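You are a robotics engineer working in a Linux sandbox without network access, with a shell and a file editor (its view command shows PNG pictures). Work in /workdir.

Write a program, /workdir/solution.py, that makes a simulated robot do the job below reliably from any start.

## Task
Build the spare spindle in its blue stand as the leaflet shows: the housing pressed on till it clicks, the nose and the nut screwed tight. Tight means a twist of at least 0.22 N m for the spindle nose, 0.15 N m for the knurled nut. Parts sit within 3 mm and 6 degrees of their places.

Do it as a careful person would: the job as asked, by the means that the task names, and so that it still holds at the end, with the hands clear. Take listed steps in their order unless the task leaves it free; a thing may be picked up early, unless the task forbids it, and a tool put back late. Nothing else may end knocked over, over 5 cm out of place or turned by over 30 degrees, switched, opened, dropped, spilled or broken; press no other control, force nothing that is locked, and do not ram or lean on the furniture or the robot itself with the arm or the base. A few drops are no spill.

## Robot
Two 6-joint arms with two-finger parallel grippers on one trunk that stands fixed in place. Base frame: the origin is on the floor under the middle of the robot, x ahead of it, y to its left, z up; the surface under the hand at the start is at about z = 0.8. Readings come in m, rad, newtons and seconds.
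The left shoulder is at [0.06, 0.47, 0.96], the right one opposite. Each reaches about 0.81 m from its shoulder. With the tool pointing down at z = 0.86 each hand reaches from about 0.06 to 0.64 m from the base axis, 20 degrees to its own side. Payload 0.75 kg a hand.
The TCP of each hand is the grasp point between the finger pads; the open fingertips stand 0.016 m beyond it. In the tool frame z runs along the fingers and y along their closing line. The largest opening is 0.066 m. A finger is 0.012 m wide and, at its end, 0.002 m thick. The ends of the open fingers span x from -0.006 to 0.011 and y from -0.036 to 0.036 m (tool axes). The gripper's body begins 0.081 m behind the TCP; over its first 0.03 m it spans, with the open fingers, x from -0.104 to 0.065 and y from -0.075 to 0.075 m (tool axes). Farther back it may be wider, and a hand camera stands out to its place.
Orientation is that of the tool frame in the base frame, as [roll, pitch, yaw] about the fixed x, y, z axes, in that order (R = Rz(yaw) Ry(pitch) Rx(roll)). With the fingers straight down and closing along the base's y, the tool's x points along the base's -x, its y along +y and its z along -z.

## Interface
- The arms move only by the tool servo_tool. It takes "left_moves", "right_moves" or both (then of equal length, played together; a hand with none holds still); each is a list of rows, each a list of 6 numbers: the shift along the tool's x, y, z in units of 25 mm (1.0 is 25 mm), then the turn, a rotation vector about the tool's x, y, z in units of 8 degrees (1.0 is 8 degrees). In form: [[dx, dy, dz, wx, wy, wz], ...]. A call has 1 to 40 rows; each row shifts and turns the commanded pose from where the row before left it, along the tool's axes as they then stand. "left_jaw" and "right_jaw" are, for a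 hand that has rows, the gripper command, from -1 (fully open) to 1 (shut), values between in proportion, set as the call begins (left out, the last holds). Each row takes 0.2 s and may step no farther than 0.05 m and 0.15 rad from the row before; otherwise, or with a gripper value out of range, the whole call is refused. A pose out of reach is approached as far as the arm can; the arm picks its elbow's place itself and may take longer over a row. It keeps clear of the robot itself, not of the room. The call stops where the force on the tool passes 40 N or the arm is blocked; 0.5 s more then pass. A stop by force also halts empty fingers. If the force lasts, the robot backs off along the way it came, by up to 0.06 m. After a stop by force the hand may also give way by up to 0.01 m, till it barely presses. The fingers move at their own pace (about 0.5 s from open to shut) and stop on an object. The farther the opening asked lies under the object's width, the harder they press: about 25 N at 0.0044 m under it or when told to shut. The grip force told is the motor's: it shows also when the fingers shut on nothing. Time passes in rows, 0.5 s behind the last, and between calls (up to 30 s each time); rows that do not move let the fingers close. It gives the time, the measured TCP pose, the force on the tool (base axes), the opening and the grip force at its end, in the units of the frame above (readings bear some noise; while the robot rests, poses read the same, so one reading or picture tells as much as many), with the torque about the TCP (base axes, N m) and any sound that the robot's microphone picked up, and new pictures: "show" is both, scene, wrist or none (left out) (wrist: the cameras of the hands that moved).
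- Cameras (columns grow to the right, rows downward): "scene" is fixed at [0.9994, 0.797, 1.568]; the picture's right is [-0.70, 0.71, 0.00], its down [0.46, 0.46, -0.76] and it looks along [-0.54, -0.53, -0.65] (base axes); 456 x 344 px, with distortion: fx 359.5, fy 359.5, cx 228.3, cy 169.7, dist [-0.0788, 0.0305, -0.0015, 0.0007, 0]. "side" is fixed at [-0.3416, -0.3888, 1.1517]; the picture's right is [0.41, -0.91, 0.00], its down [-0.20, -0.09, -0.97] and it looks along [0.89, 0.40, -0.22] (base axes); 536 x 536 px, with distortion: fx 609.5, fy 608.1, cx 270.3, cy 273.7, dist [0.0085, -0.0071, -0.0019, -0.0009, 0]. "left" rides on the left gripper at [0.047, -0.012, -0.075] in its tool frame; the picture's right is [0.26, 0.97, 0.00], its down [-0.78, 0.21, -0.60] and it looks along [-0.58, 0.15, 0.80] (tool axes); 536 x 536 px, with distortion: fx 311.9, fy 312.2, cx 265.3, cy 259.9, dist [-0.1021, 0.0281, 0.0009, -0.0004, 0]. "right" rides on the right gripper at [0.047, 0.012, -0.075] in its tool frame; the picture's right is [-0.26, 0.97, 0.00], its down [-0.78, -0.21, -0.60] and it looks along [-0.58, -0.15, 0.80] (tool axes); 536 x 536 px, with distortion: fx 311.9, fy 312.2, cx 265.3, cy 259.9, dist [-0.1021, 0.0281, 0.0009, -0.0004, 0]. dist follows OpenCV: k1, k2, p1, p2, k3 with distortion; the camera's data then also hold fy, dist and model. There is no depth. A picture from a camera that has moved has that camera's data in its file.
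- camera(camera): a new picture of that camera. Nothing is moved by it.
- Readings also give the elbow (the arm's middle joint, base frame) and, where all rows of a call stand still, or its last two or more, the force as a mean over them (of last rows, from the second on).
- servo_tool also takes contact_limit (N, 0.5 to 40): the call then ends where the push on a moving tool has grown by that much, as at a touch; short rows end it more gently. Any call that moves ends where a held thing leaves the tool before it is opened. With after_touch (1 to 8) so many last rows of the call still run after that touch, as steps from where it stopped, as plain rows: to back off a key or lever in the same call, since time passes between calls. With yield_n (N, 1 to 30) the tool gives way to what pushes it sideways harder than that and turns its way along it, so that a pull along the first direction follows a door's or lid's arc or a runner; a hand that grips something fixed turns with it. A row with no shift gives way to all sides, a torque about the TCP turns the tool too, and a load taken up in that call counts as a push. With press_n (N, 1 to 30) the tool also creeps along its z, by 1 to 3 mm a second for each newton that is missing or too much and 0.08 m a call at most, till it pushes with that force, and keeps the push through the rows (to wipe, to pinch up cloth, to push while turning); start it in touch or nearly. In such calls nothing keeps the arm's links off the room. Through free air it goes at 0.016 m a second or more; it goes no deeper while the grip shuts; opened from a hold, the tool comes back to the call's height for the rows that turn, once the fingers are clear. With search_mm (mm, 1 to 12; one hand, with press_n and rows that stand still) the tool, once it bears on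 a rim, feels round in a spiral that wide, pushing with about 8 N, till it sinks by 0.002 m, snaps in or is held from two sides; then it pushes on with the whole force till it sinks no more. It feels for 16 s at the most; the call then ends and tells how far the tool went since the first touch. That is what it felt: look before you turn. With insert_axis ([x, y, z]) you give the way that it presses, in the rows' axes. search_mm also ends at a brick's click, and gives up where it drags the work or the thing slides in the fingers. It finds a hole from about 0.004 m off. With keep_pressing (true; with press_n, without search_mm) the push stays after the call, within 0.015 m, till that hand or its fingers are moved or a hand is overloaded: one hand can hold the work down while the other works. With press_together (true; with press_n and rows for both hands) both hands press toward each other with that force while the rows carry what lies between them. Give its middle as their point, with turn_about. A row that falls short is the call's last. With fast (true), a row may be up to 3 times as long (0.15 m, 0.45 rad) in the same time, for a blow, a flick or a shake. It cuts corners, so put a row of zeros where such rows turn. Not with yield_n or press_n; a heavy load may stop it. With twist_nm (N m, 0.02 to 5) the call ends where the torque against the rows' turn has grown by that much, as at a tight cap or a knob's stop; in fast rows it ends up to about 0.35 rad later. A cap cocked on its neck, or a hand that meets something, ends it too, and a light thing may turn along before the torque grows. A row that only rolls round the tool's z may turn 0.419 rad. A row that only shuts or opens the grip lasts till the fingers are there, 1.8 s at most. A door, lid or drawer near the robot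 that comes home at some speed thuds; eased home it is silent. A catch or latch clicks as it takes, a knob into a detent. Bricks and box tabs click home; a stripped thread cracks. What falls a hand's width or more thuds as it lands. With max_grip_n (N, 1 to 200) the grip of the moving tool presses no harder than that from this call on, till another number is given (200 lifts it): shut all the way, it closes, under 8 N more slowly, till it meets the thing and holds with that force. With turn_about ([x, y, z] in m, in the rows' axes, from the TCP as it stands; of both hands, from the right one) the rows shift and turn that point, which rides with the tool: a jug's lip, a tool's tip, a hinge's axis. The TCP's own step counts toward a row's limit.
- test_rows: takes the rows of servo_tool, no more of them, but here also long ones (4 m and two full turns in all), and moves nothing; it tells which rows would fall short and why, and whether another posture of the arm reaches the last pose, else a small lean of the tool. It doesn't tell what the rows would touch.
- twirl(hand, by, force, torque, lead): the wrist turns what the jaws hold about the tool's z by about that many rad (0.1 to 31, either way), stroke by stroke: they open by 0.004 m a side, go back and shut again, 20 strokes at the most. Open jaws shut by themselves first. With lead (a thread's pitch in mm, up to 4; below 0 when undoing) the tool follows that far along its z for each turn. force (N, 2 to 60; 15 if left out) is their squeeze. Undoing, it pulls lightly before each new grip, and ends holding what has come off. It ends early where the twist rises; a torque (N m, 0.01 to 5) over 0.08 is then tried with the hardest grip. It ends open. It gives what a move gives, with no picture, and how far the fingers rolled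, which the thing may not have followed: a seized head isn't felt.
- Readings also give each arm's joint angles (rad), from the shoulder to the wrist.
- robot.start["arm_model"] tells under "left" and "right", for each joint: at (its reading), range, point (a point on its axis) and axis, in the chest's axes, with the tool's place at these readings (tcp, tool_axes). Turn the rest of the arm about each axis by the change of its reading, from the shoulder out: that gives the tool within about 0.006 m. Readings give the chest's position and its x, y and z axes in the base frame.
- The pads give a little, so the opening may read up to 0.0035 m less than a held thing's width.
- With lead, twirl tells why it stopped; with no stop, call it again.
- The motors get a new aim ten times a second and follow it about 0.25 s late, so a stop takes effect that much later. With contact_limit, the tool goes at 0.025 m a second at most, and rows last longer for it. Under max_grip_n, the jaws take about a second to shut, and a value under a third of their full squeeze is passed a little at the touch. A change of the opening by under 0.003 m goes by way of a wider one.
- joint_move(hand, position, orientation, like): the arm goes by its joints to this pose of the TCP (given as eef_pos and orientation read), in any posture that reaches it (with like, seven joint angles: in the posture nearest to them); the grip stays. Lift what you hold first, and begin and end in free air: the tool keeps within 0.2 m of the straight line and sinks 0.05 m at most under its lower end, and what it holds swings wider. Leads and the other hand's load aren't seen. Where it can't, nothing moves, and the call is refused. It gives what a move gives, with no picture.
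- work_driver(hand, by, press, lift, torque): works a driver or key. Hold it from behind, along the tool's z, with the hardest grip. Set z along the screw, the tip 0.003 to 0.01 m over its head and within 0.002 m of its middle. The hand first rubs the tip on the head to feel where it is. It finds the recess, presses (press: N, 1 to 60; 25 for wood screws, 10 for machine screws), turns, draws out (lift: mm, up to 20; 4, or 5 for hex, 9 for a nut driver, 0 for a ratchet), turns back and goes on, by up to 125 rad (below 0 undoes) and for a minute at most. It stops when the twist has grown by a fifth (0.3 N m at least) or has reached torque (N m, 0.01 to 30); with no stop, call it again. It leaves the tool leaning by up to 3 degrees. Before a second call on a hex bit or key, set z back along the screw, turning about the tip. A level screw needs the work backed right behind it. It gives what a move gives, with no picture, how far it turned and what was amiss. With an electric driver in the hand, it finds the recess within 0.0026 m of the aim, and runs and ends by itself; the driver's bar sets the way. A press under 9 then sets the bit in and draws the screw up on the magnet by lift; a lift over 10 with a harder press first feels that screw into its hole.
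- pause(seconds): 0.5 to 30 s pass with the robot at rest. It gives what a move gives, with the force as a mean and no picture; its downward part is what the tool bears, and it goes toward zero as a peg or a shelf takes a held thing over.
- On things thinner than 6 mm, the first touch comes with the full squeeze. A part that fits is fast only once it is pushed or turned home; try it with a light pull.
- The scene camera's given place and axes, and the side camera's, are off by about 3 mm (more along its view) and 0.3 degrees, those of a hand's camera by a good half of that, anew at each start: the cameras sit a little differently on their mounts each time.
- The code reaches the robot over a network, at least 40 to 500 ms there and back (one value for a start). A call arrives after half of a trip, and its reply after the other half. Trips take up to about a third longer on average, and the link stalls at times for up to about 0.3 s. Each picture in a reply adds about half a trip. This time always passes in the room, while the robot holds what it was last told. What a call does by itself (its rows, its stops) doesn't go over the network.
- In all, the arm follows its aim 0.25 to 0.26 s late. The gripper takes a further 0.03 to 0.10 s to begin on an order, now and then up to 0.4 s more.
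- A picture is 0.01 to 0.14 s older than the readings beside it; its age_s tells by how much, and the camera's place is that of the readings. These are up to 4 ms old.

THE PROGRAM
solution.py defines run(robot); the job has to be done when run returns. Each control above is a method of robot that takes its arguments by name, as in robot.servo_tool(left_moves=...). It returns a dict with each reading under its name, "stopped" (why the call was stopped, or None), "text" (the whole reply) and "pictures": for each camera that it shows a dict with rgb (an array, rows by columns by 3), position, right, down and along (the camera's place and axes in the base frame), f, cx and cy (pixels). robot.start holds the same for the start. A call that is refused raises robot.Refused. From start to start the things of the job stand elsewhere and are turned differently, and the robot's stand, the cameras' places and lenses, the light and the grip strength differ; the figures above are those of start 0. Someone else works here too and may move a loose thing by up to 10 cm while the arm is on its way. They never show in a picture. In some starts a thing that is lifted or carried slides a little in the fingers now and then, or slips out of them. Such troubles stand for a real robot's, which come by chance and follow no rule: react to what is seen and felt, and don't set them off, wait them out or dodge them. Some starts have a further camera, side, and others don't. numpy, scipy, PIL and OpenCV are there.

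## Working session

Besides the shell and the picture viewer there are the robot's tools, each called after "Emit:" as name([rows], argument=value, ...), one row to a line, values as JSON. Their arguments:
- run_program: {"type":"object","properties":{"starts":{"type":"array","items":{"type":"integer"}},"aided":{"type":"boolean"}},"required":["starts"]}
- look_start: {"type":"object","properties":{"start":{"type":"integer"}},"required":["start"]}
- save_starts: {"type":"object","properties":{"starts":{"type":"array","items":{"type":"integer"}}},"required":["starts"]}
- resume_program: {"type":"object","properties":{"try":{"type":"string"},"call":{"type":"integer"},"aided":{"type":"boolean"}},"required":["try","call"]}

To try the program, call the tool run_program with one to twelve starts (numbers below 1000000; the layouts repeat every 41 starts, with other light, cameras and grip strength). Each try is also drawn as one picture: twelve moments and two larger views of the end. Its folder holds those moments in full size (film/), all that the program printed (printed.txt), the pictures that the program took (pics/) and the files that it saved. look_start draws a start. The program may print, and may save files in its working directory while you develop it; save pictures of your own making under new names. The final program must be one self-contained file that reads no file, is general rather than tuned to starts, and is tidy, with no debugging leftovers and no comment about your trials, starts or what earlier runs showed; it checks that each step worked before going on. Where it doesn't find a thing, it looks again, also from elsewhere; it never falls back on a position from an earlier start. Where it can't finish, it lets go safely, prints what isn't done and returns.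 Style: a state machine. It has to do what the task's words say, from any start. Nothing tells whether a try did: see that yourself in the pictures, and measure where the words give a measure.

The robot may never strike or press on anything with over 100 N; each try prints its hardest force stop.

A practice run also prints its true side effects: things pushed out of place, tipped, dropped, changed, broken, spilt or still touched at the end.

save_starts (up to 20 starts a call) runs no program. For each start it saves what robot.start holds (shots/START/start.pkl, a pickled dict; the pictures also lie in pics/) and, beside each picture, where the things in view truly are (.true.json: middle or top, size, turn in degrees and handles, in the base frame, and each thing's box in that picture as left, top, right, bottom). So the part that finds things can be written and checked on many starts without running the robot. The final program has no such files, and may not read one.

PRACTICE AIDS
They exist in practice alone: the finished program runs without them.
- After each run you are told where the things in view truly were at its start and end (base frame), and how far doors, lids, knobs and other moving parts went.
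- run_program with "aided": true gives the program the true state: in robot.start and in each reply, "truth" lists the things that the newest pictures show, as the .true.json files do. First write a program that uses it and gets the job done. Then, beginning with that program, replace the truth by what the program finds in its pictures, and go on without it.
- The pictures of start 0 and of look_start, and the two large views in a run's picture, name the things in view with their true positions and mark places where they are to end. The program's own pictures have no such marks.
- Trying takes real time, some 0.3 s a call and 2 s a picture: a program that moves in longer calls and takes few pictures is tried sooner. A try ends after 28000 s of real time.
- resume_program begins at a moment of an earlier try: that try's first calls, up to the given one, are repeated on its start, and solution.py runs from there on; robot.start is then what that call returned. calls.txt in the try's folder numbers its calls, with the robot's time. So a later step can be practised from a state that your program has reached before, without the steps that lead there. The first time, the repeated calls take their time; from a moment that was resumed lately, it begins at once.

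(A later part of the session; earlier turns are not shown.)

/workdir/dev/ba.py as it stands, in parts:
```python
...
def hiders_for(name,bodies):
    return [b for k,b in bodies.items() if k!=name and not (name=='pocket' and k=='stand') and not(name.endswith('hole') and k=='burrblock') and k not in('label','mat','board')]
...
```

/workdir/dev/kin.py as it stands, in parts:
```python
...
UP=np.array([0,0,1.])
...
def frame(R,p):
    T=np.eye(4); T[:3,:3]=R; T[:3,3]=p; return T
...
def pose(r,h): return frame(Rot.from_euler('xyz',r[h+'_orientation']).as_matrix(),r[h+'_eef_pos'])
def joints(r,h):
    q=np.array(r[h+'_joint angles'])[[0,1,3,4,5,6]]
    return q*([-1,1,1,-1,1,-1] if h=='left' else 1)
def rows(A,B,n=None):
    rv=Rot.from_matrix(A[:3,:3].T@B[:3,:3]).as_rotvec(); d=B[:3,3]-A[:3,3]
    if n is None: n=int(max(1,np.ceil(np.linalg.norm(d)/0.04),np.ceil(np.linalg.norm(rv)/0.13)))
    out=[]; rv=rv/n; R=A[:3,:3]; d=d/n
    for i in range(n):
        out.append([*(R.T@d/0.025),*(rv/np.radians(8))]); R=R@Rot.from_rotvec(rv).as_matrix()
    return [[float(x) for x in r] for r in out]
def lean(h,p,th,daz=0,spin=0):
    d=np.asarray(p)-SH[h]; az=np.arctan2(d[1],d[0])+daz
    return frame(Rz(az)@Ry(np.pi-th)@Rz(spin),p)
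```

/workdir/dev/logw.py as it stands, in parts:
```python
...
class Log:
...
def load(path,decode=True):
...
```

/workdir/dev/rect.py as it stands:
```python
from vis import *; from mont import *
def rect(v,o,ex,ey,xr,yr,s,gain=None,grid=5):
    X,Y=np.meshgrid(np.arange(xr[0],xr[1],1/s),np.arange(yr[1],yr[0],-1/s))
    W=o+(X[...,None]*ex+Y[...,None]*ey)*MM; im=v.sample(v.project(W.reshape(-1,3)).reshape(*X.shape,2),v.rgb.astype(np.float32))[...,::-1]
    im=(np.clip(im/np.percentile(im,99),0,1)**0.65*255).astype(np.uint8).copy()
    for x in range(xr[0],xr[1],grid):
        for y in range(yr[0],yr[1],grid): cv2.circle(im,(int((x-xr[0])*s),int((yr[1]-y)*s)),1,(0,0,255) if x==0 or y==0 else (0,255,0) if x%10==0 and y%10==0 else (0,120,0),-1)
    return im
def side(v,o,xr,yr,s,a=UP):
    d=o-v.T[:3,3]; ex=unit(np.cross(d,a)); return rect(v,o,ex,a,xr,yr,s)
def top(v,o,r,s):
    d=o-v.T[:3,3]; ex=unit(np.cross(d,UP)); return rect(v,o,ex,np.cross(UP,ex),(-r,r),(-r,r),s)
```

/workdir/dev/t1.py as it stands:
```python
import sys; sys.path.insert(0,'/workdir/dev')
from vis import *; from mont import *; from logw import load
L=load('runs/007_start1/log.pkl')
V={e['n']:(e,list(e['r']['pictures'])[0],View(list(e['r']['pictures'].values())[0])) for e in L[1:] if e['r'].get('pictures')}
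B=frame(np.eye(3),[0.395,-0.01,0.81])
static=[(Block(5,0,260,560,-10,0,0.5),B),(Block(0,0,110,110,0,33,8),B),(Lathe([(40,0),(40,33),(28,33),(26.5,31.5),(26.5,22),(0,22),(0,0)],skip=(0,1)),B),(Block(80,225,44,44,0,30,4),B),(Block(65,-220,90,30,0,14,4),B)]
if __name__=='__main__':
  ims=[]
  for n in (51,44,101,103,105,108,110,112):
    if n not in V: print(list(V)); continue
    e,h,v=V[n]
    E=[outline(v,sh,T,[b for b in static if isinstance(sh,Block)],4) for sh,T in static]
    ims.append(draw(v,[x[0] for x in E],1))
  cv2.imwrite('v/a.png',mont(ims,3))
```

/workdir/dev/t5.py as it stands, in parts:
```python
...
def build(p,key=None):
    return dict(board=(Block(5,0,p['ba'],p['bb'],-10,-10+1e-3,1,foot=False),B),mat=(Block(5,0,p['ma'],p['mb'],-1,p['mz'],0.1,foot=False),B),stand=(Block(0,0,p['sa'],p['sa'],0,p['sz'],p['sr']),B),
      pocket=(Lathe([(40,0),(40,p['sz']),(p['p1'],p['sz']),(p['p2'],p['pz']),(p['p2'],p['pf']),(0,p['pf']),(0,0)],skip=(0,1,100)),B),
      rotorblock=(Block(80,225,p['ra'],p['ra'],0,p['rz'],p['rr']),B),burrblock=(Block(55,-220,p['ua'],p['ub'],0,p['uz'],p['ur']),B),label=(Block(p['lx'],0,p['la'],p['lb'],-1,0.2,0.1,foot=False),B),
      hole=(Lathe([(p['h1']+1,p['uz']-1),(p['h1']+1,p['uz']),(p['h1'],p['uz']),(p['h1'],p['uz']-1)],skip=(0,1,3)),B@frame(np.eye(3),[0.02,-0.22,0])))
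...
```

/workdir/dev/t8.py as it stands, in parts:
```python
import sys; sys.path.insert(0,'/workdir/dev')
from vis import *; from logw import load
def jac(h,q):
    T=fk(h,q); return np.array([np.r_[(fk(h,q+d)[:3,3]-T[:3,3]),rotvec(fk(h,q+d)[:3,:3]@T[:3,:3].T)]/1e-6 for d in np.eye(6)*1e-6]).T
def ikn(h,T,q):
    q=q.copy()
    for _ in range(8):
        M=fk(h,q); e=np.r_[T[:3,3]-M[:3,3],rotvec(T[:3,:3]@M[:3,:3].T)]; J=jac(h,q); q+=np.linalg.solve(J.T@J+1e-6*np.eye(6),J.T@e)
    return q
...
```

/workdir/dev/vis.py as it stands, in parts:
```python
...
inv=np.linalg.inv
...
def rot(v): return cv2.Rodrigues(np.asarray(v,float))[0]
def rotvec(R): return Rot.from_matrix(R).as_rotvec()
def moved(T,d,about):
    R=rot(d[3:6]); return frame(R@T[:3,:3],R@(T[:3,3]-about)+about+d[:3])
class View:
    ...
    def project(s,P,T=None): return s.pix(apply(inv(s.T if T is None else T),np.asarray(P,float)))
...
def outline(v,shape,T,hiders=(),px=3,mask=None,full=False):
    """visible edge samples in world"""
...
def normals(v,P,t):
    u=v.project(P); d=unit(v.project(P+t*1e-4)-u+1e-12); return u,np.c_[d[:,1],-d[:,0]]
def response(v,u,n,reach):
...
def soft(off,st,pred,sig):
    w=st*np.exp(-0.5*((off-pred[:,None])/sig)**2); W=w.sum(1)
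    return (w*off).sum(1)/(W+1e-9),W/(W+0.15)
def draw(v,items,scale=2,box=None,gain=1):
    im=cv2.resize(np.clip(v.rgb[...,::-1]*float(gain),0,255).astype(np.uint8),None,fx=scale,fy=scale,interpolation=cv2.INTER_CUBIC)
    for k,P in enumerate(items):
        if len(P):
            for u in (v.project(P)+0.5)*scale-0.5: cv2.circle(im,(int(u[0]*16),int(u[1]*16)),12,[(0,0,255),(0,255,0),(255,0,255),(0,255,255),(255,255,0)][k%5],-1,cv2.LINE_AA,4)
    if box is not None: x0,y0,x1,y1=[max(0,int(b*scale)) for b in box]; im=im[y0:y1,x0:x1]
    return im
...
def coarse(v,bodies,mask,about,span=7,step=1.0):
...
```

Emit:
run_program(starts=[0,3])

```text
start 0: the program ran to its end; ended at 173 s after 184 calls; force stops 0; side effects: none; picture: runs/009_start0/film.png
truly, at the start (base frame, m): rear cover middle [0.349, 0.209, 0.823], turned -38.0 degrees; small bearing middle [0.26, -0.135, 0.811], turned -45.0 degrees; rotor middle [0.475, 0.215, 0.89], turned -90.0 degrees; cooling fan middle [0.248, 0.063, 0.805], turned 162.0 degrees; large bearing middle [0.347, -0.319, 0.806], turned 153.0 degrees; dust ring middle [0.425, -0.192, 0.814], turned 3.0 degrees; brass collet middle [0.311, -0.212, 0.819], turned 135.0 degrees; long trimming burr middle [0.485, -0.23, 0.835], turned -90.0 degrees; motor housing middle [0.355, 0.106, 0.847], turned 146.0 degrees; spindle nose middle [0.46, -0.135, 0.828], turned -90.0 degrees; knurled nut middle [0.371, -0.15, 0.821], turned -117.0 degrees; spindle build stand middle [0.395, -0.01, 0.826], turned -90.0 degrees; spindle kit board middle [0.4, -0.01, 0.82], turned -90.0 degrees; toggle clamp lever middle [0.629, -0.097, 0.917], turned to -0.0 degrees (shut 0.0, open 62.0)
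truly, at the end (base frame, m): rear cover middle [0.349, 0.209, 0.823], turned -38.0 degrees; small bearing middle [0.26, -0.135, 0.811], turned -45.0 degrees; rotor middle [0.475, 0.215, 0.89], turned -90.0 degrees; cooling fan middle [0.248, 0.063, 0.805], turned 162.0 degrees; large bearing middle [0.347, -0.319, 0.806], turned 153.0 degrees; dust ring middle [0.425, -0.192, 0.814], turned 3.0 degrees; brass collet middle [0.311, -0.212, 0.819], turned 135.0 degrees; long trimming burr middle [0.485, -0.23, 0.835], turned -90.0 degrees; motor housing middle [0.355, 0.106, 0.847], turned 146.0 degrees; spindle nose middle [0.46, -0.135, 0.828], turned -90.0 degrees; knurled nut middle [0.371, -0.15, 0.821], turned -117.0 degrees; spindle build stand middle [0.395, -0.01, 0.826], turned -90.0 degrees; spindle kit board middle [0.4, -0.01, 0.82], turned -90.0 degrees; toggle clamp lever middle [0.629, -0.097, 0.917], turned to -0.0 degrees (shut 0.0, open 62.0); spindle leaflet middle [0.397, 0.548, 0.933], turned -97.0 degrees; collet nut middle [0.69, 0.208, 0.85], turned 0.0 degrees
truly, parts that move: toggle clamp lever turns from 0 (shut) to 62 (open) degrees: -0 at the start, -0 to -0 on the way, -0 at the end; toggle clamp arm turns from -1 (shut) to 100 (open) degrees: 0 at the start, 0 to 0 on the way, 0 at the end
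dict_keys(['stopped', 'text', 'time_s', 'left_eef_pos', 'left_orientation', 'left_force', 'left_torque', 'left_gripper_width', 'left_grip_force', 'left_joint angles', 'left_elbow', 'right_eef_pos', 'right_orientation', 'right_force', 'right_torque', 'right_gripper_width', 'right_grip_force', 'right_joint angles', 'right_elbow', "left joints allow a turn about the tool's z of", "right joints allow a turn about the tool's z of", 'chest position', 'chest axes', 'pictures']) time_s: 173.3
left_eef_pos: [0.3619, 0.2534, 0.9388]
left_orientation: [3.138, 0.415, 2.52]
left_force: [-1.1, 1.0, -1.7]
left_torque: [0.07, 0.12, 0.02]
left_gripper_width: 0.0661
left_grip_force: 0.0
left_joint angles: [0.625, -0.106, 0.0, 2.175, -0.007, 0.658, 0.009]
left_elbow: [0.0833, 0.4521, 1.2642]
right_eef_pos: [0.3574, -0.2469, 0.9362]
right_orientation: [3.141, 0.417, -2.501]
right_force: [-0.5, -0.7, -0.6]
right_torque: [-0.08, 0.13, -0.02]
right_gripper_width: 0.0658
right_grip_force: 0.2
right_joint angles: [0.644, -0.101, 0.0, 2.182, 0.0, 0.646, 0.002]
right_elbow: [0.0814, -0.4495, 1.2642]
left joints allow a turn about the tool's z of: [2.967, -2.967]
right joints allow a turn about the tool's z of: [2.967, -2.967]
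chest position: [0.0001, -0.0001, 0.9601]
chest axes: [[1.0, 0.0, 0.0], [0.0, 1.0, 0.0], [0.0, 0.0, 1.0]]

start 3: the program ran to its end; ended at 162 s after 184 calls; force stops 0; side effects: none; picture: runs/009_start3/film.png
truly, at the start (base frame, m): rear cover middle [0.431, 0.057, 0.823], turned 17.0 degrees; small bearing middle [0.396, -0.098, 0.806], turned -24.0 degrees; rotor middle [0.625, 0.265, 0.89], turned -90.0 degrees; cooling fan middle [0.463, 0.189, 0.815], turned -93.0 degrees; large bearing middle [0.398, 0.128, 0.806], turned 169.0 degrees; dust ring middle [0.476, -0.187, 0.814], turned 135.0 degrees; brass collet middle [0.45, -0.084, 0.819], turned -160.0 degrees; long trimming burr middle [0.635, -0.18, 0.835], turned -90.0 degrees; motor housing middle [0.43, 0.296, 0.847], turned -85.0 degrees; spindle nose middle [0.564, -0.085, 0.828], turned -70.0 degrees; knurled nut middle [0.524, -0.267, 0.811], turned 142.0 degrees; spindle build stand middle [0.545, 0.04, 0.826], turned -90.0 degrees; spindle kit board middle [0.55, 0.04, 0.82], turned -90.0 degrees
truly, at the end (base frame, m): rear cover middle [0.431, 0.057, 0.823], turned 17.0 degrees; small bearing middle [0.396, -0.098, 0.806], turned -24.0 degrees; rotor middle [0.625, 0.265, 0.89], turned -90.0 degrees; cooling fan middle [0.463, 0.189, 0.815], turned -93.0 degrees; large bearing middle [0.398, 0.128, 0.806], turned 169.0 degrees; dust ring middle [0.476, -0.187, 0.814], turned 135.0 degrees; brass collet middle [0.45, -0.084, 0.819], turned -160.0 degrees; long trimming burr middle [0.635, -0.18, 0.835], turned -90.0 degrees; motor housing middle [0.43, 0.296, 0.847], turned -85.0 degrees; spindle nose middle [0.564, -0.085, 0.828], turned -70.0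 degrees; knurled nut middle [0.524, -0.267, 0.811], turned 142.0 degrees; spindle build stand middle [0.545, 0.04, 0.826], turned -90.0 degrees; spindle kit board middle [0.55, 0.04, 0.82], turned -90.0 degrees; spindle leaflet middle [0.542, 0.566, 0.933], turned -96.0 degrees
truly, parts that move: toggle clamp lever turns from 0 (shut) to 62 (open) degrees: -0 at the start, -0 to -0 on the way, -0 at the end
dict_keys(['stopped', 'text', 'time_s', 'left_eef_pos', 'left_orientation', 'left_force', 'left_torque', 'left_gripper_width', 'left_grip_force', 'left_joint angles', 'left_elbow', 'right_eef_pos', 'right_orientation', 'right_force', 'right_torque', 'right_gripper_width', 'right_grip_force', 'right_joint angles', 'right_elbow', "left joints allow a turn about the tool's z of", "right joints allow a turn about the tool's z of", 'chest position', 'chest axes', 'pictures']) time_s: 162.3
left_eef_pos: [0.361, 0.2523, 0.9399]
left_orientation: [-3.14, 0.42, 2.526]
left_force: [-1.6, 1.0, -0.8]
left_torque: [0.08, 0.14, -0.03]
left_gripper_width: 0.066
left_grip_force: 0.1
left_joint angles: [0.628, -0.11, 0.0, 2.176, -0.007, 0.654, 0.016]
left_elbow: [0.0789, 0.4572, 1.2657]
right_eef_pos: [0.3583, -0.2472, 0.9394]
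right_orientation: [-3.138, 0.423, -2.494]
right_force: [-1.6, -1.3, -1.8]
right_torque: [-0.09, 0.09, 0.0]
right_gripper_width: 0.066
right_grip_force: 0.0
right_joint angles: [0.642, -0.108, 0.0, 2.176, -0.002, 0.653, -0.005]
right_elbow: [0.0805, -0.4532, 1.2622]
left joints allow a turn about the tool's z of: [2.967, -2.967]
right joints allow a turn about the tool's z of: [2.967, -2.967]
chest position: [0.0, 0.0, 0.9601]
chest axes: [[1.0, 0.0, 0.0], [0.0, 1.0, 0.0], [0.0, 0.0, 1.0]]
```

```bash
cd /workdir; cat > dev/plot.py <<'E'
import cv2, numpy as np
COL=[(0,0,220),(0,160,0),(220,0,0),(0,150,200),(200,0,200),(120,120,0),(0,0,0)]
def plot(series,w=800,h=200,title='',dots=False):
    im=np.full((h,w,3),255,np.uint8); S=[(np.arange(len(s)),np.asarray(s,float)) if not isinstance(s,tuple) else (np.asarray(s[0],float),np.asarray(s[1],float)) for s in series]
    X=np.concatenate([s[0] for s in S]); Y=np.concatenate([s[1] for s in S]); x0,x1,y0,y1=np.nanmin(X),np.nanmax(X)+1e-9,np.nanmin(Y),np.nanmax(Y)+1e-9
    fx=lambda x:(40+(x-x0)/(x1-x0)*(w-50)); fy=lambda y:(h-15-(y-y0)/(y1-y0)*(h-25))
    def ticks(a,b,n):
        st=10**np.floor(np.log10((b-a)/n)); st*=[k for k in(1,2,5,10) if (b-a)/st/k<=n][0]; return np.arange(np.ceil(a/st),b/st)*st
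    for t in ticks(y0,y1,7): cv2.line(im,(40,int(fy(t))),(w,int(fy(t))),(225,)*3); cv2.putText(im,f'{t:.3g}',(2,int(fy(t))+4),0,0.35,(0,0,0))
    for t in ticks(x0,x1,10): cv2.line(im,(int(fx(t)),0),(int(fx(t)),h-15),(235,)*3); cv2.putText(im,f'{t:.4g}',(int(fx(t))-8,h-3),0,0.35,(0,0,0))
    for k,(x,y) in enumerate(S):
        p=np.c_[fx(x),fy(y)]; p=p[np.isfinite(p).all(1)].astype(np.int32)
        if not dots: cv2.polylines(im,[p],False,COL[k%7],1,cv2.LINE_AA)
        for q in p: cv2.circle(im,(int(q[0]),int(q[1])),1+dots,COL[k%7],-1)
    cv2.putText(im,title,(50,12),0,0.45,(0,0,0)); return im
E
cat > dev/t10.py <<'E'
import sys; sys.path.insert(0,'/workdir/dev')
from t8 import *; from plot import *; from mont import *; import pickle
ims=[]
o=pickle.load(open('runs/009_start0/steps.pkl','rb'))
for j in range(6):
  for h in ('right',):
    c=np.array([e[1][h][0] for e in o]); m=np.array([e[1][h][1] for e in o]); tau=np.array([jac(h,e[1][h][1]).T@e[1][h][3] for e in o])
    base=np.repeat(c[[0,90]],90,0)
    ims.append(plot([(c-base)[:,j]*1e3,(m-base)[:,j]*1e3],1100,200,f'{h} j{j} cmd, meas'))
    ims.append(plot([((c-m)[:90,j]*1e3,tau[:90,j]),((c-m)[90:,j]*1e3,tau[90:,j])],400,200,'tau vs lag',True))
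cv2.imwrite('v/a.png',np.vstack([np.hstack(ims[i:i+2]) for i in range(0,12,2)]))
E
python dev/t10.py
```

```text
(no output)
```

View /workdir/v/a.png

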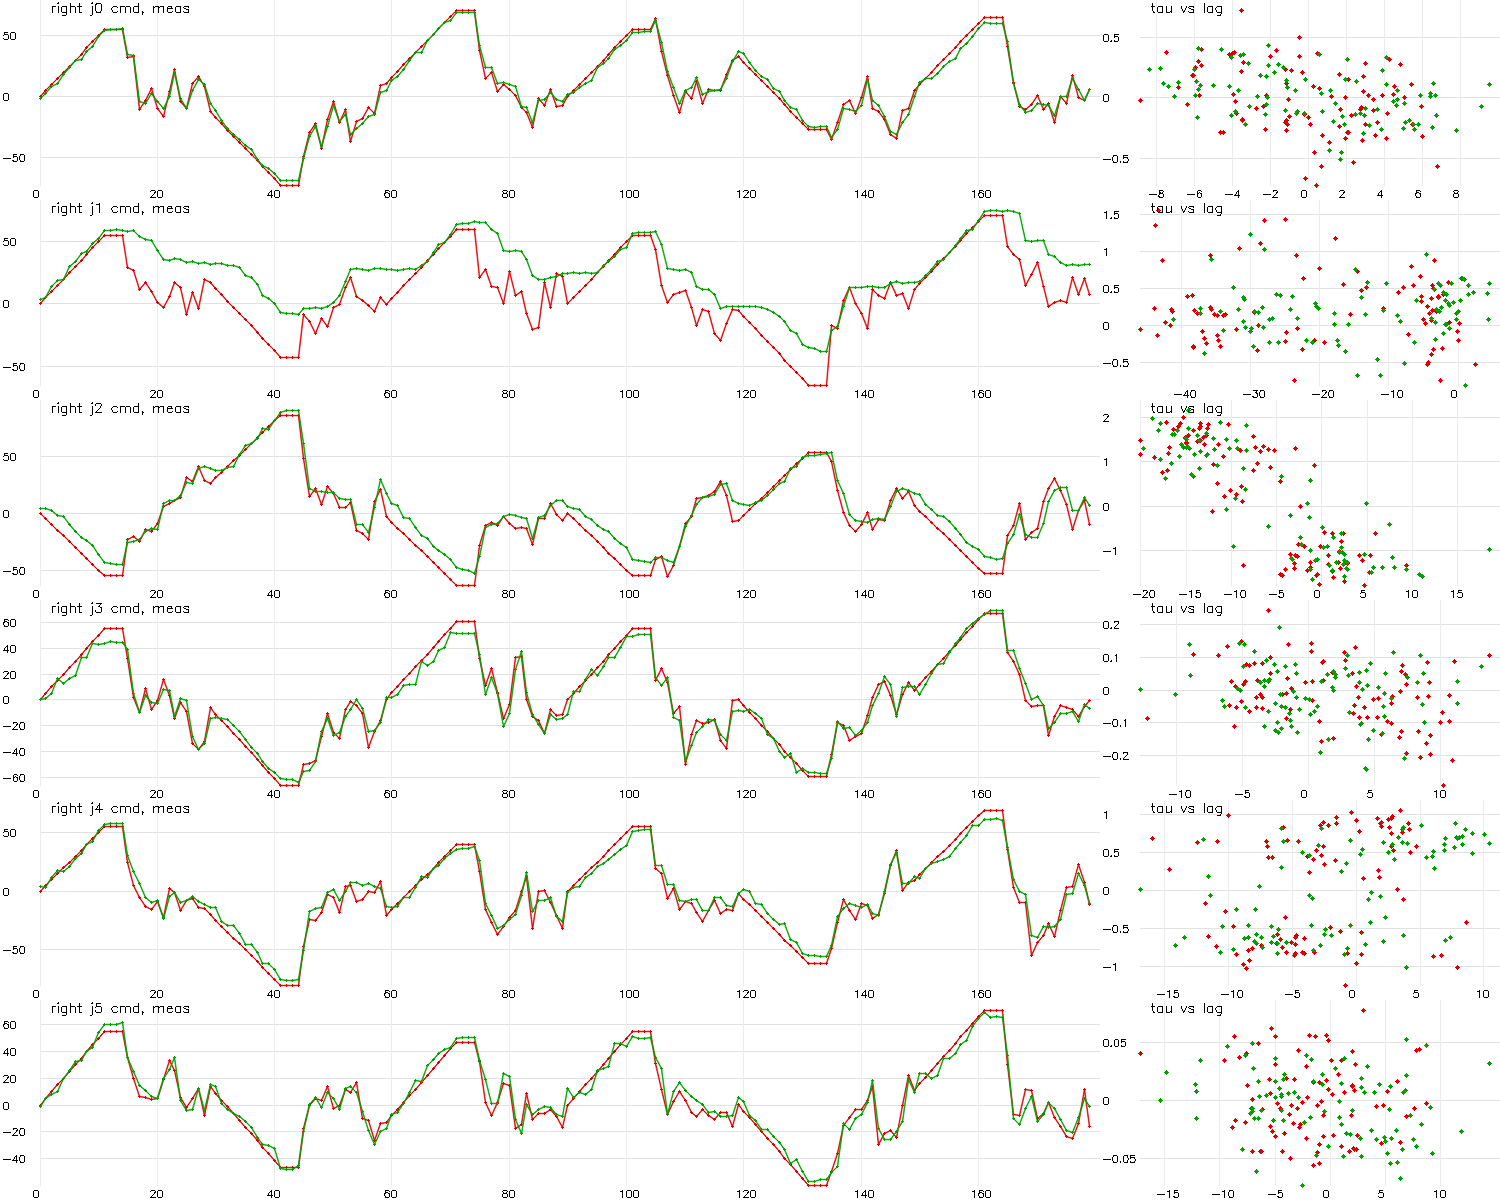

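```bash
cd /workdir; cat > solution.py <<'E'
import sys; sys.path.insert(0,'/workdir/dev')
from t8 import *
from logw import Log
import time, pickle
def run(robot):
    robot=Log(robot); rng=np.random.default_rng(0)
    C={}; Q={}; out=[]
    p,th=([0.40,0.10,1.06],0.6)
    for h in SH:
        s=np.sign(SH[h][1]); C[h]=lean(h,np.array(p)*[1,s,1],th); Q[h]=ik(h,C[h])
        r=robot.joint_move(hand=h,position=C[h][:3,3].tolist(),orientation=Rot.from_matrix(C[h][:3,:3]).as_euler('xyz').tolist())
    off=np.zeros(6); sg=np.array([1,1,-1,1,1,1])
    plan=[(0.02,1,0)]+[(0.0005,1,0)]*30+[(0.00005,1,0)]*15+[(0.004,8,0)]*15+[(-0.05,2,0)]+[(-0.0005,1,0)]*30+[(-0.004,1,2)]*15+[(-0.004,8,0)]*15
    for d,n,z in plan:
        off+=d*sg; kw={}
        for h in SH:
            B=fk(h,Q[h]+off); kw[h+'_moves']=rows(C[h],B,n)+[[0]*6]*z; C[h]=B
        r=robot.servo_tool(**kw)
        out.append((r['time_s'],{h:(Q[h]+off,ikn(h,pose(r,h),Q[h]),joints(r,h),np.r_[r[h+'_force'],r[h+'_torque']]) for h in SH}))
    pickle.dump(out,open('steps.pkl','wb'))
E
cat > dev/t10.py <<'E'
import sys; sys.path.insert(0,'/workdir/dev')
from t8 import *; from plot import *; from mont import *; import pickle
ims=[]
o=pickle.load(open(sys.argv[1],'rb'))
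for j in range(6):
  S=[]
  for h in SH:
    c=np.array([e[1][h][0] for e in o]); m=np.array([e[1][h][1] for e in o])
    S.append((c-m)[:,j]*1e3)
  ims.append(plot(S,1400,170,f'j{j} lag'))
cv2.imwrite('v/a.png',np.vstack(ims))
E
```

```text
(no output)
```

Emit:
run_program(starts=[0])

```text
start 0: the program ran to its end; ended at 163 s after 124 calls; force stops 0; side effects: none; picture: runs/010_start0/film.png
truly, at the start (base frame, m): rear cover middle [0.349, 0.209, 0.823], turned -38.0 degrees; small bearing middle [0.26, -0.135, 0.811], turned -45.0 degrees; rotor middle [0.475, 0.215, 0.89], turned -90.0 degrees; cooling fan middle [0.248, 0.063, 0.805], turned 162.0 degrees; large bearing middle [0.347, -0.319, 0.806], turned 153.0 degrees; dust ring middle [0.425, -0.192, 0.814], turned 3.0 degrees; brass collet middle [0.311, -0.212, 0.819], turned 135.0 degrees; long trimming burr middle [0.485, -0.23, 0.835], turned -90.0 degrees; motor housing middle [0.355, 0.106, 0.847], turned 146.0 degrees; spindle nose middle [0.46, -0.135, 0.828], turned -90.0 degrees; knurled nut middle [0.371, -0.15, 0.821], turned -117.0 degrees; spindle build stand middle [0.395, -0.01, 0.826], turned -90.0 degrees; spindle kit board middle [0.4, -0.01, 0.82], turned -90.0 degrees; toggle clamp lever middle [0.629, -0.097, 0.917], turned to -0.0 degrees (shut 0.0, open 62.0)
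truly, at the end (base frame, m): rear cover middle [0.349, 0.209, 0.823], turned -38.0 degrees; small bearing middle [0.26, -0.135, 0.811], turned -45.0 degrees; rotor middle [0.475, 0.215, 0.89], turned -90.0 degrees; cooling fan middle [0.248, 0.063, 0.805], turned 162.0 degrees; large bearing middle [0.347, -0.319, 0.806], turned 153.0 degrees; dust ring middle [0.425, -0.192, 0.814], turned 3.0 degrees; brass collet middle [0.311, -0.212, 0.819], turned 135.0 degrees; long trimming burr middle [0.485, -0.23, 0.835], turned -90.0 degrees; motor housing middle [0.355, 0.106, 0.847], turned 146.0 degrees; spindle nose middle [0.46, -0.135, 0.828], turned -90.0 degrees; knurled nut middle [0.371, -0.15, 0.821], turned -117.0 degrees; toggle clamp lever middle [0.629, -0.097, 0.917], turned to -0.0 degrees (shut 0.0, open 62.0); spindle build stand middle [0.395, -0.01, 0.826], turned -90.0 degrees; spindle kit board middle [0.4, -0.01, 0.82], turned -90.0 degrees; carbon offcut middle [0.715, -0.279, 0.911], turned -90.0 degrees; toggle clamp arm middle [0.768, -0.097, 0.916], turned to 0.0 degrees (shut -1.0, open 100.0)
truly, parts that move: toggle clamp lever turns from 0 (shut) to 62 (open) degrees: -0 at the start, -0 to -0 on the way, -0 at the end; toggle clamp arm turns from -1 (shut) to 100 (open) degrees: 0 at the start, 0 to 0 on the way, 0 at the end
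```

```bash
cd /workdir; python dev/t10.py runs/010_start0/steps.pkl
```

```text
(no output)
```

View /workdir/v/a.png

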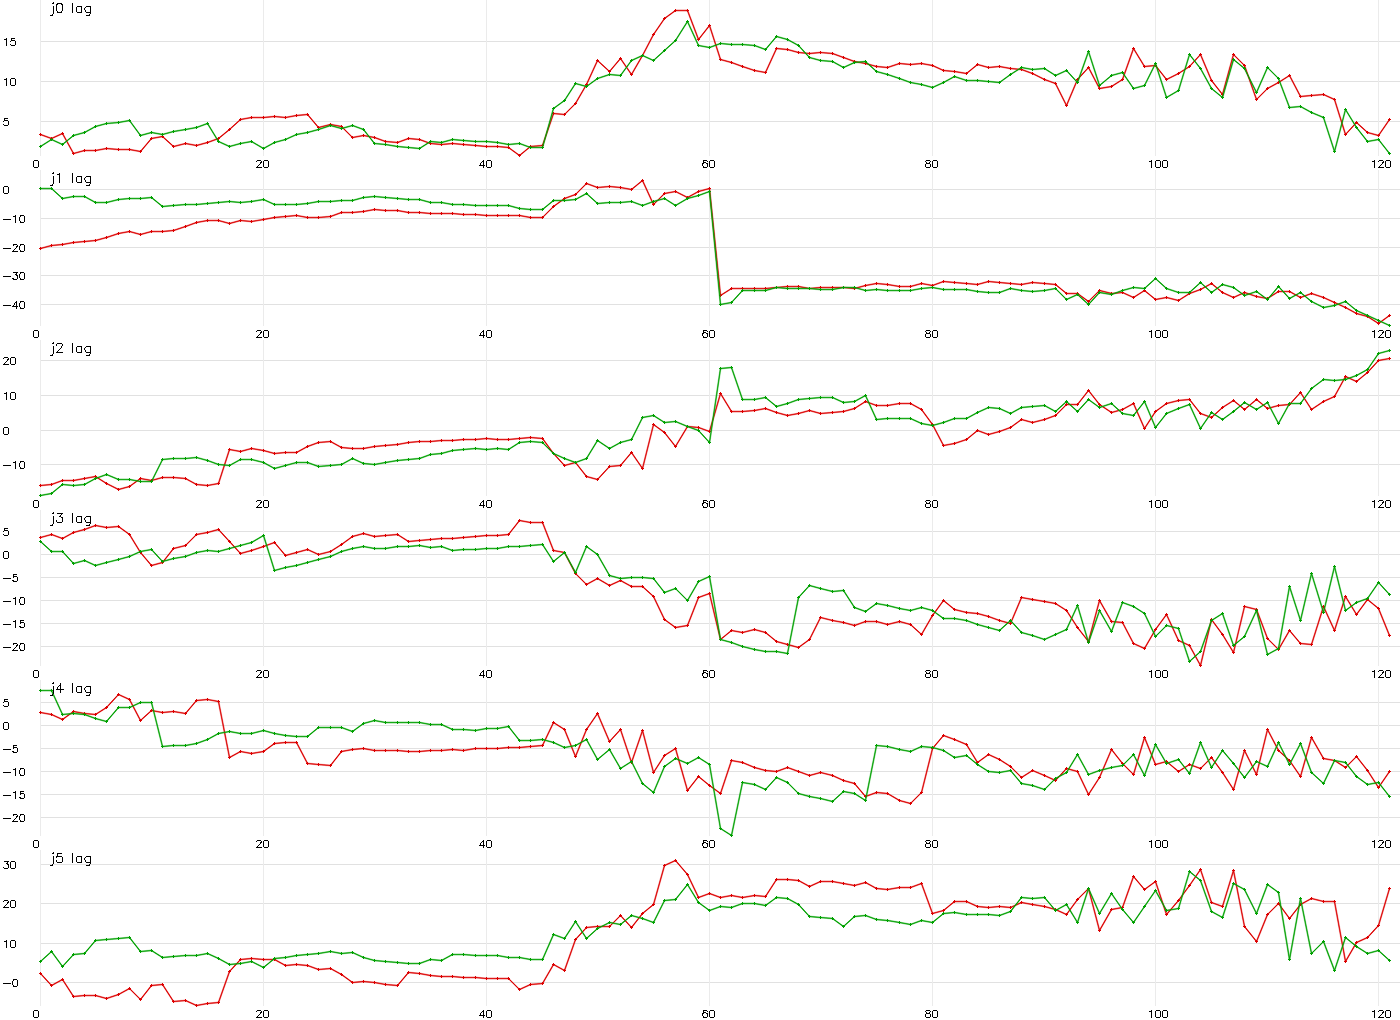

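```bash
cd /workdir; sed -n '3,6p;50,51p' runs/010_start0/calls.txt | cut -c1-400; cat > dev/t11.py <<'E'
import sys; sys.path.insert(0,'/workdir/dev')
from t8 import *; from plot import *; from mont import *; import pickle
L=load(sys.argv[1]+'/log.pkl',False)
h='right'
ims=[]; S={}
for dec in (2,3,9):
  D=[]
  for e in L[1:]:
    if e['name']=='joint_move':
        if e['kw']['hand']==h: C=frame(Rot.from_euler('xyz',e['kw']['orientation']).as_matrix(),e['kw']['position'])
        continue
    for r in np.round(e['kw'][h+'_moves'],dec): C=C@frame(rot(np.array(r[3:])*np.radians(8)),np.array(r[:3])*0.025)
    q=joints(e['r'],h); D.append((ikn(h,C,q)-q,ikn(h,pose(e['r'],h),q)-q,q))
  S[dec]=np.array(D)*1e3
for j in range(6): ims.append(plot([S[d][:,0,j] for d in S]+[S[9][:,1,j]],1400,170,f'j{j} cmd-jointreading: red 2 dec, green 3, blue exact; yellow ik(pose)-joint'))
cv2.imwrite('v/a.png',np.vstack(ims))
for e in L[10:18]: print(e['r']['right_eef_pos'],e['r']['right_orientation'],e['r']['right_joint angles'])
E
python dev/t11.py runs/010_start0
```

```text
3 4.6 s servo_tool
4 5.5 s servo_tool
5 6.3 s servo_tool
6 7.2 s servo_tool
50 50.0 s servo_tool
51 52.3 s servo_tool
[0.3909, -0.0904, 1.0481] [3.105, 0.562, -2.328] [0.846, 0.134, 0.0, 1.545, 0.023, 0.901, 0.014]
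[0.3909, -0.0903, 1.0482] [3.105, 0.562, -2.328] [0.846, 0.134, 0.0, 1.545, 0.023, 0.902, 0.014]
[0.3901, -0.0895, 1.0481] [3.103, 0.562, -2.33] [0.85, 0.134, 0.0, 1.545, 0.023, 0.902, 0.017]
[0.3901, -0.0894, 1.0482] [3.103, 0.562, -2.33] [0.85, 0.134, 0.0, 1.543, 0.023, 0.902, 0.017]
[0.3894, -0.0888, 1.0481] [3.098, 0.555, -2.334] [0.85, 0.136, 0.0, 1.539, 0.028, 0.909, 0.017]
[0.3894, -0.0887, 1.0482] [3.098, 0.555, -2.334] [0.85, 0.138, 0.0, 1.538, 0.028, 0.911, 0.017]
[0.3894, -0.0886, 1.0483] [3.098, 0.555, -2.334] [0.85, 0.138, 0.0, 1.538, 0.028, 0.911, 0.017]
[0.3894, -0.0884, 1.0483] [3.098, 0.555, -2.334] [0.85, 0.138, 0.0, 1.538, 0.028, 0.911, 0.017]
```

View /workdir/v/a.png

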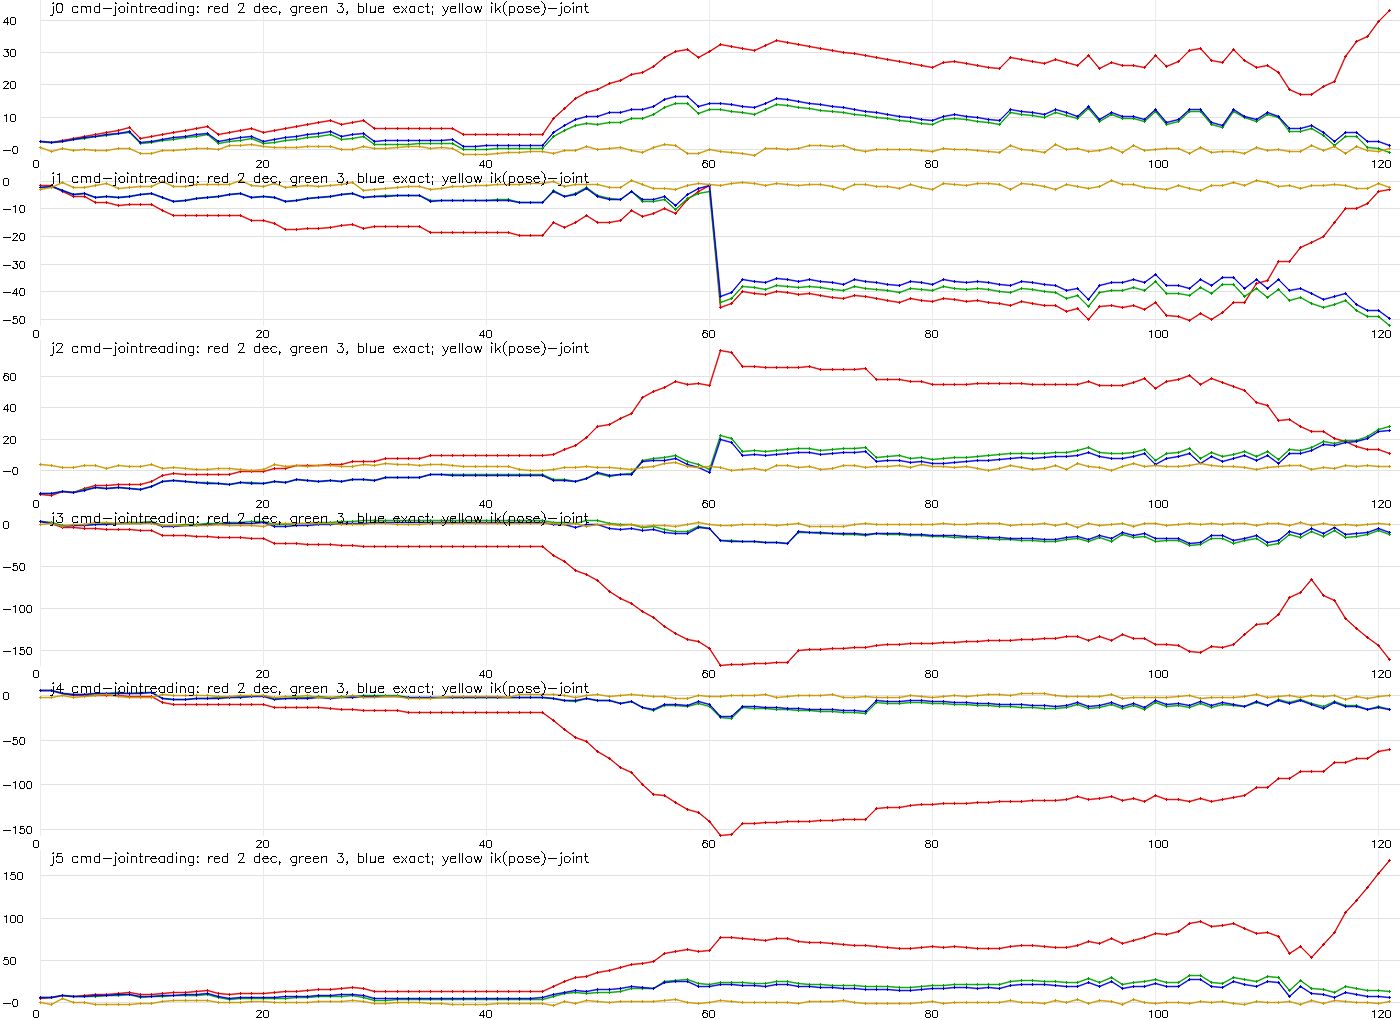

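```bash
cd /workdir; cat > solution.py <<'E'
import sys; sys.path.insert(0,'/workdir/dev')
from t8 import *
from logw import Log
import time, pickle
def run(robot):
    robot=Log(robot); rng=np.random.default_rng(0)
    h='right'; C=lean(h,[0.375,-0.04,0.93],0.55); Q=ik(h,C)
    r=robot.joint_move(hand=h,position=C[:3,3].tolist(),orientation=Rot.from_matrix(C[:3,:3]).as_euler('xyz').tolist())
    off=np.zeros(6); sg=np.array([1,1,-1,1,1,1])
    plan=[(0.02,1,0)]+[(0.0007,1,0)]*20+[(0.004,1,0)]*8+[(-0.004,1,0)]*20+[(0.02,1,0),(-0.02,1,0)]*4
    for d,n,z in plan:
        off+=d*sg
        B=fk(h,Q+off); r=robot.servo_tool(right_moves=rows(C,B,n)+[[0]*6]*z,show='wrist'); C=B
E
cat > dev/t12.py <<'E'
from t5 import *
from t8 import jac, ikn
from plot import *
import t5
P,par=pickle.load(open('dev/poses007b.pkl','rb'))
L=load(sys.argv[1]+'/log.pkl'); h='right'; mask=np.load('dev/mask_right.npy')
b=build(par); b.pop('board'); D=None; out=[]
def fitH(v,mask,sigs):
    for sig in sigs:
        E=[outline(v,sh,T,hiders_for(k,b),2,mask) for k,(sh,T) in b.items()]
        Pp=np.vstack([e[0] for e in E]); t=np.vstack([e[1] for e in E]); u,n=normals(v,Pp,t); off,st=response(v,u,n,int(2.5*sig+2))
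        J=np.stack([((v.project(Pp,moved(v.T,d,v.T[:3,3]))-u)*n).sum(1)/1e-5 for d in np.eye(6)*1e-5],1); x=np.zeros(6)
        for _ in range(6):
            y,w=soft(off,st,J@x,sig); w2=w/(2*sig)**2; H=(J.T*w2)@J+np.diag([1e4]*3+[1e3]*3); x=np.linalg.solve(H,(J.T*w2)@y)
        v.T=moved(v.T,x,v.T[:3,3])
    return E
for e in L[2:]:
    v=View(e['r']['pictures'][h]); Tt=pose(e['r'],h)
    if D is None:
        X=inv(Tt)@v.read; coarse(v,list(b.values()),mask,Tt[:3,3]); E=fitH(v,mask,(6,4,3,2,1.5,1,1)); cv2.imwrite('v/b.png',draw(v,[x[0] for x in E],1))
    else: v.T=D@v.read; fitH(v,mask,(3,2,1.5,1,1))
    D=v.T@inv(v.read)
    f=lambda T:np.r_[T[:3,3],rotvec(T[:3,:3]@(X0[:3,:3] if out else np.eye(3)).T)]
    if not out: X0=Tt; X1=v.T@inv(X)
    g=lambda T,T0:np.r_[T[:3,3]-T0[:3,3],rotvec(T[:3,:3]@T0[:3,:3].T)]*1e3
    out.append((g(Tt,X0),g(v.T@inv(X),X1)))
o=np.array(out)
cv2.imwrite('v/a.png',np.vstack([np.hstack([plot([o[:,0,j],o[:,1,j]],700,170,f'{j} read, seen'),plot([o[:,1,j]-o[:,0,j]],700,170,'seen-read')]) for j in range(6)]))
E
```

```text
(no output)
```

Emit:
run_program(starts=[1])

```text
start 1: the program ran to its end; ended at 54 s after 58 calls; force stops 0; side effects: none; picture: runs/011_start1/film.png
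truly, at the start (base frame, m): rear cover middle [0.294, -0.126, 0.823], turned 50.0 degrees; small bearing middle [0.42, 0.235, 0.816], turned 82.0 degrees; rotor middle [0.475, 0.215, 0.89], turned -90.0 degrees; cooling fan middle [0.31, 0.171, 0.815], turned 92.0 degrees; large bearing middle [0.282, 0.015, 0.816], turned 177.0 degrees; dust ring middle [0.285, -0.266, 0.814], turned -29.0 degrees; brass collet middle [0.357, -0.306, 0.806], turned -49.0 degrees; long trimming burr middle [0.485, -0.23, 0.835], turned -90.0 degrees; motor housing middle [0.425, 0.156, 0.847], turned 11.0 degrees; spindle nose middle [0.397, -0.149, 0.828], turned -118.0 degrees; knurled nut middle [0.392, 0.077, 0.821], turned 30.0 degrees; spindle build stand middle [0.395, -0.01, 0.826], turned -90.0 degrees; spindle kit board middle [0.4, -0.01, 0.82], turned -90.0 degrees; spindle leaflet middle [0.4, 0.532, 0.933], turned -90.0 degrees; toggle clamp lever middle [0.629, -0.097, 0.917], turned to -0.0 degrees (shut 0.0, open 62.0); black router burr middle [0.69, 0.181, 0.85], turned 0.0 degrees
truly, at the end (base frame, m): rear cover middle [0.294, -0.126, 0.823], turned 50.0 degrees; small bearing middle [0.42, 0.235, 0.816], turned 82.0 degrees; rotor middle [0.475, 0.215, 0.89], turned -90.0 degrees; cooling fan middle [0.31, 0.171, 0.815], turned 92.0 degrees; large bearing middle [0.282, 0.015, 0.816], turned 177.0 degrees; dust ring middle [0.285, -0.266, 0.814], turned -29.0 degrees; brass collet middle [0.357, -0.306, 0.806], turned -49.0 degrees; long trimming burr middle [0.485, -0.23, 0.835], turned -90.0 degrees; motor housing middle [0.425, 0.156, 0.847], turned 11.0 degrees; spindle nose middle [0.397, -0.149, 0.828], turned -118.0 degrees; knurled nut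 middle [0.392, 0.077, 0.821], turned 30.0 degrees; spindle build stand middle [0.395, -0.01, 0.826], turned -90.0 degrees; spindle kit board middle [0.4, -0.01, 0.82], turned -90.0 degrees; toggle clamp lever middle [0.629, -0.097, 0.917], turned to -0.0 degrees (shut 0.0, open 62.0); black router burr middle [0.69, 0.181, 0.85], turned 0.0 degrees; toggle clamp arm middle [0.768, -0.097, 0.916], turned to 0.0 degrees (shut -1.0, open 100.0)
truly, parts that move: toggle clamp lever turns from 0 (shut) to 62 (open) degrees: -0 at the start, -0 to -0 on the way, -0 at the end; toggle clamp arm turns from -1 (shut) to 100 (open) degrees: 0 at the start, 0 to 0 on the way, 0 at the end
```

```bash
cd /workdir; python dev/t12.py runs/011_start1
```

```text
(no output)
```

View /workdir/v/a.png

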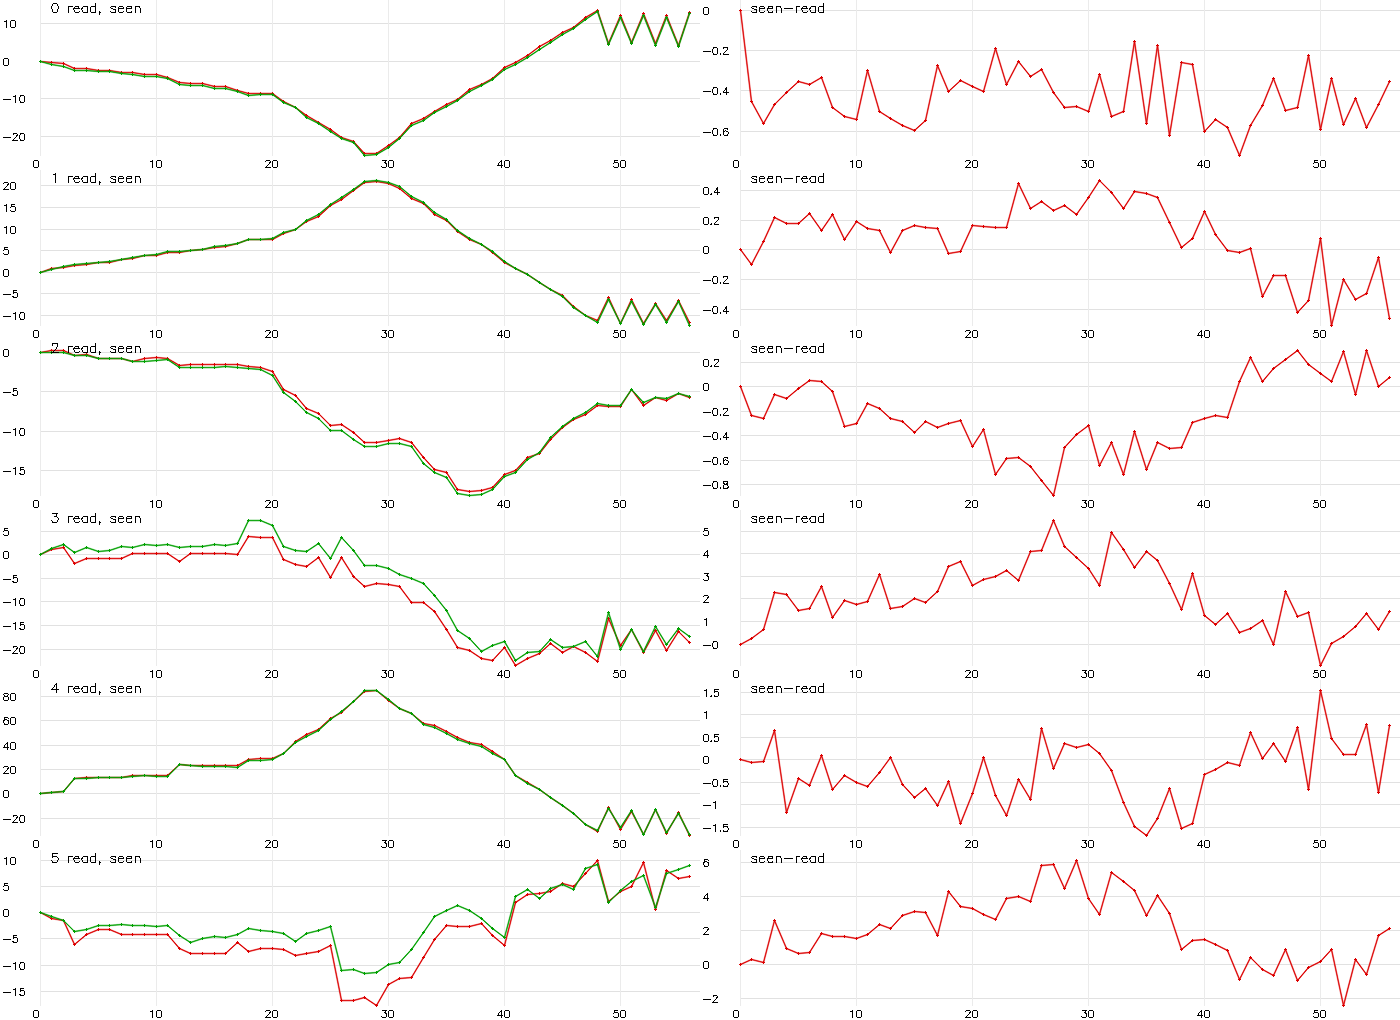

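```bash
cd /workdir; cat > dev/t13.py <<'E'
import sys; sys.path.insert(0,'/workdir/dev')
from vis import *; from mont import *; from logw import load
from rect import rect
L=load('runs/008_start0/log.pkl')
ims=[]
# project the picture onto the plane of each finger's inner face (tool x-z plane at y=+-w/2)
for e in [L[0],L[9]]:
  for h,s in (('right',-1),('left',1)):
    p=e['r']['pictures'][h]; v=View(p); Tt=pose(e['r'],h); v.T=inv(Tt)@v.read; w=e['r'][h+'_gripper_width']
    print(v.T[:3,3])
    ims.append(rect(v,np.array([0,s*w/2,0]),np.array([1.,0,0]),UP,(-30,50),(-80,25),5))
cv2.imwrite('v/a.png',np.hstack(ims))
E
python dev/t13.py
```

```text
[ 0.0468  0.0119 -0.0761]
[ 0.0464 -0.0132 -0.0756]
[ 0.0467  0.0121 -0.0763]
[ 0.0463 -0.0121 -0.075 ]
```

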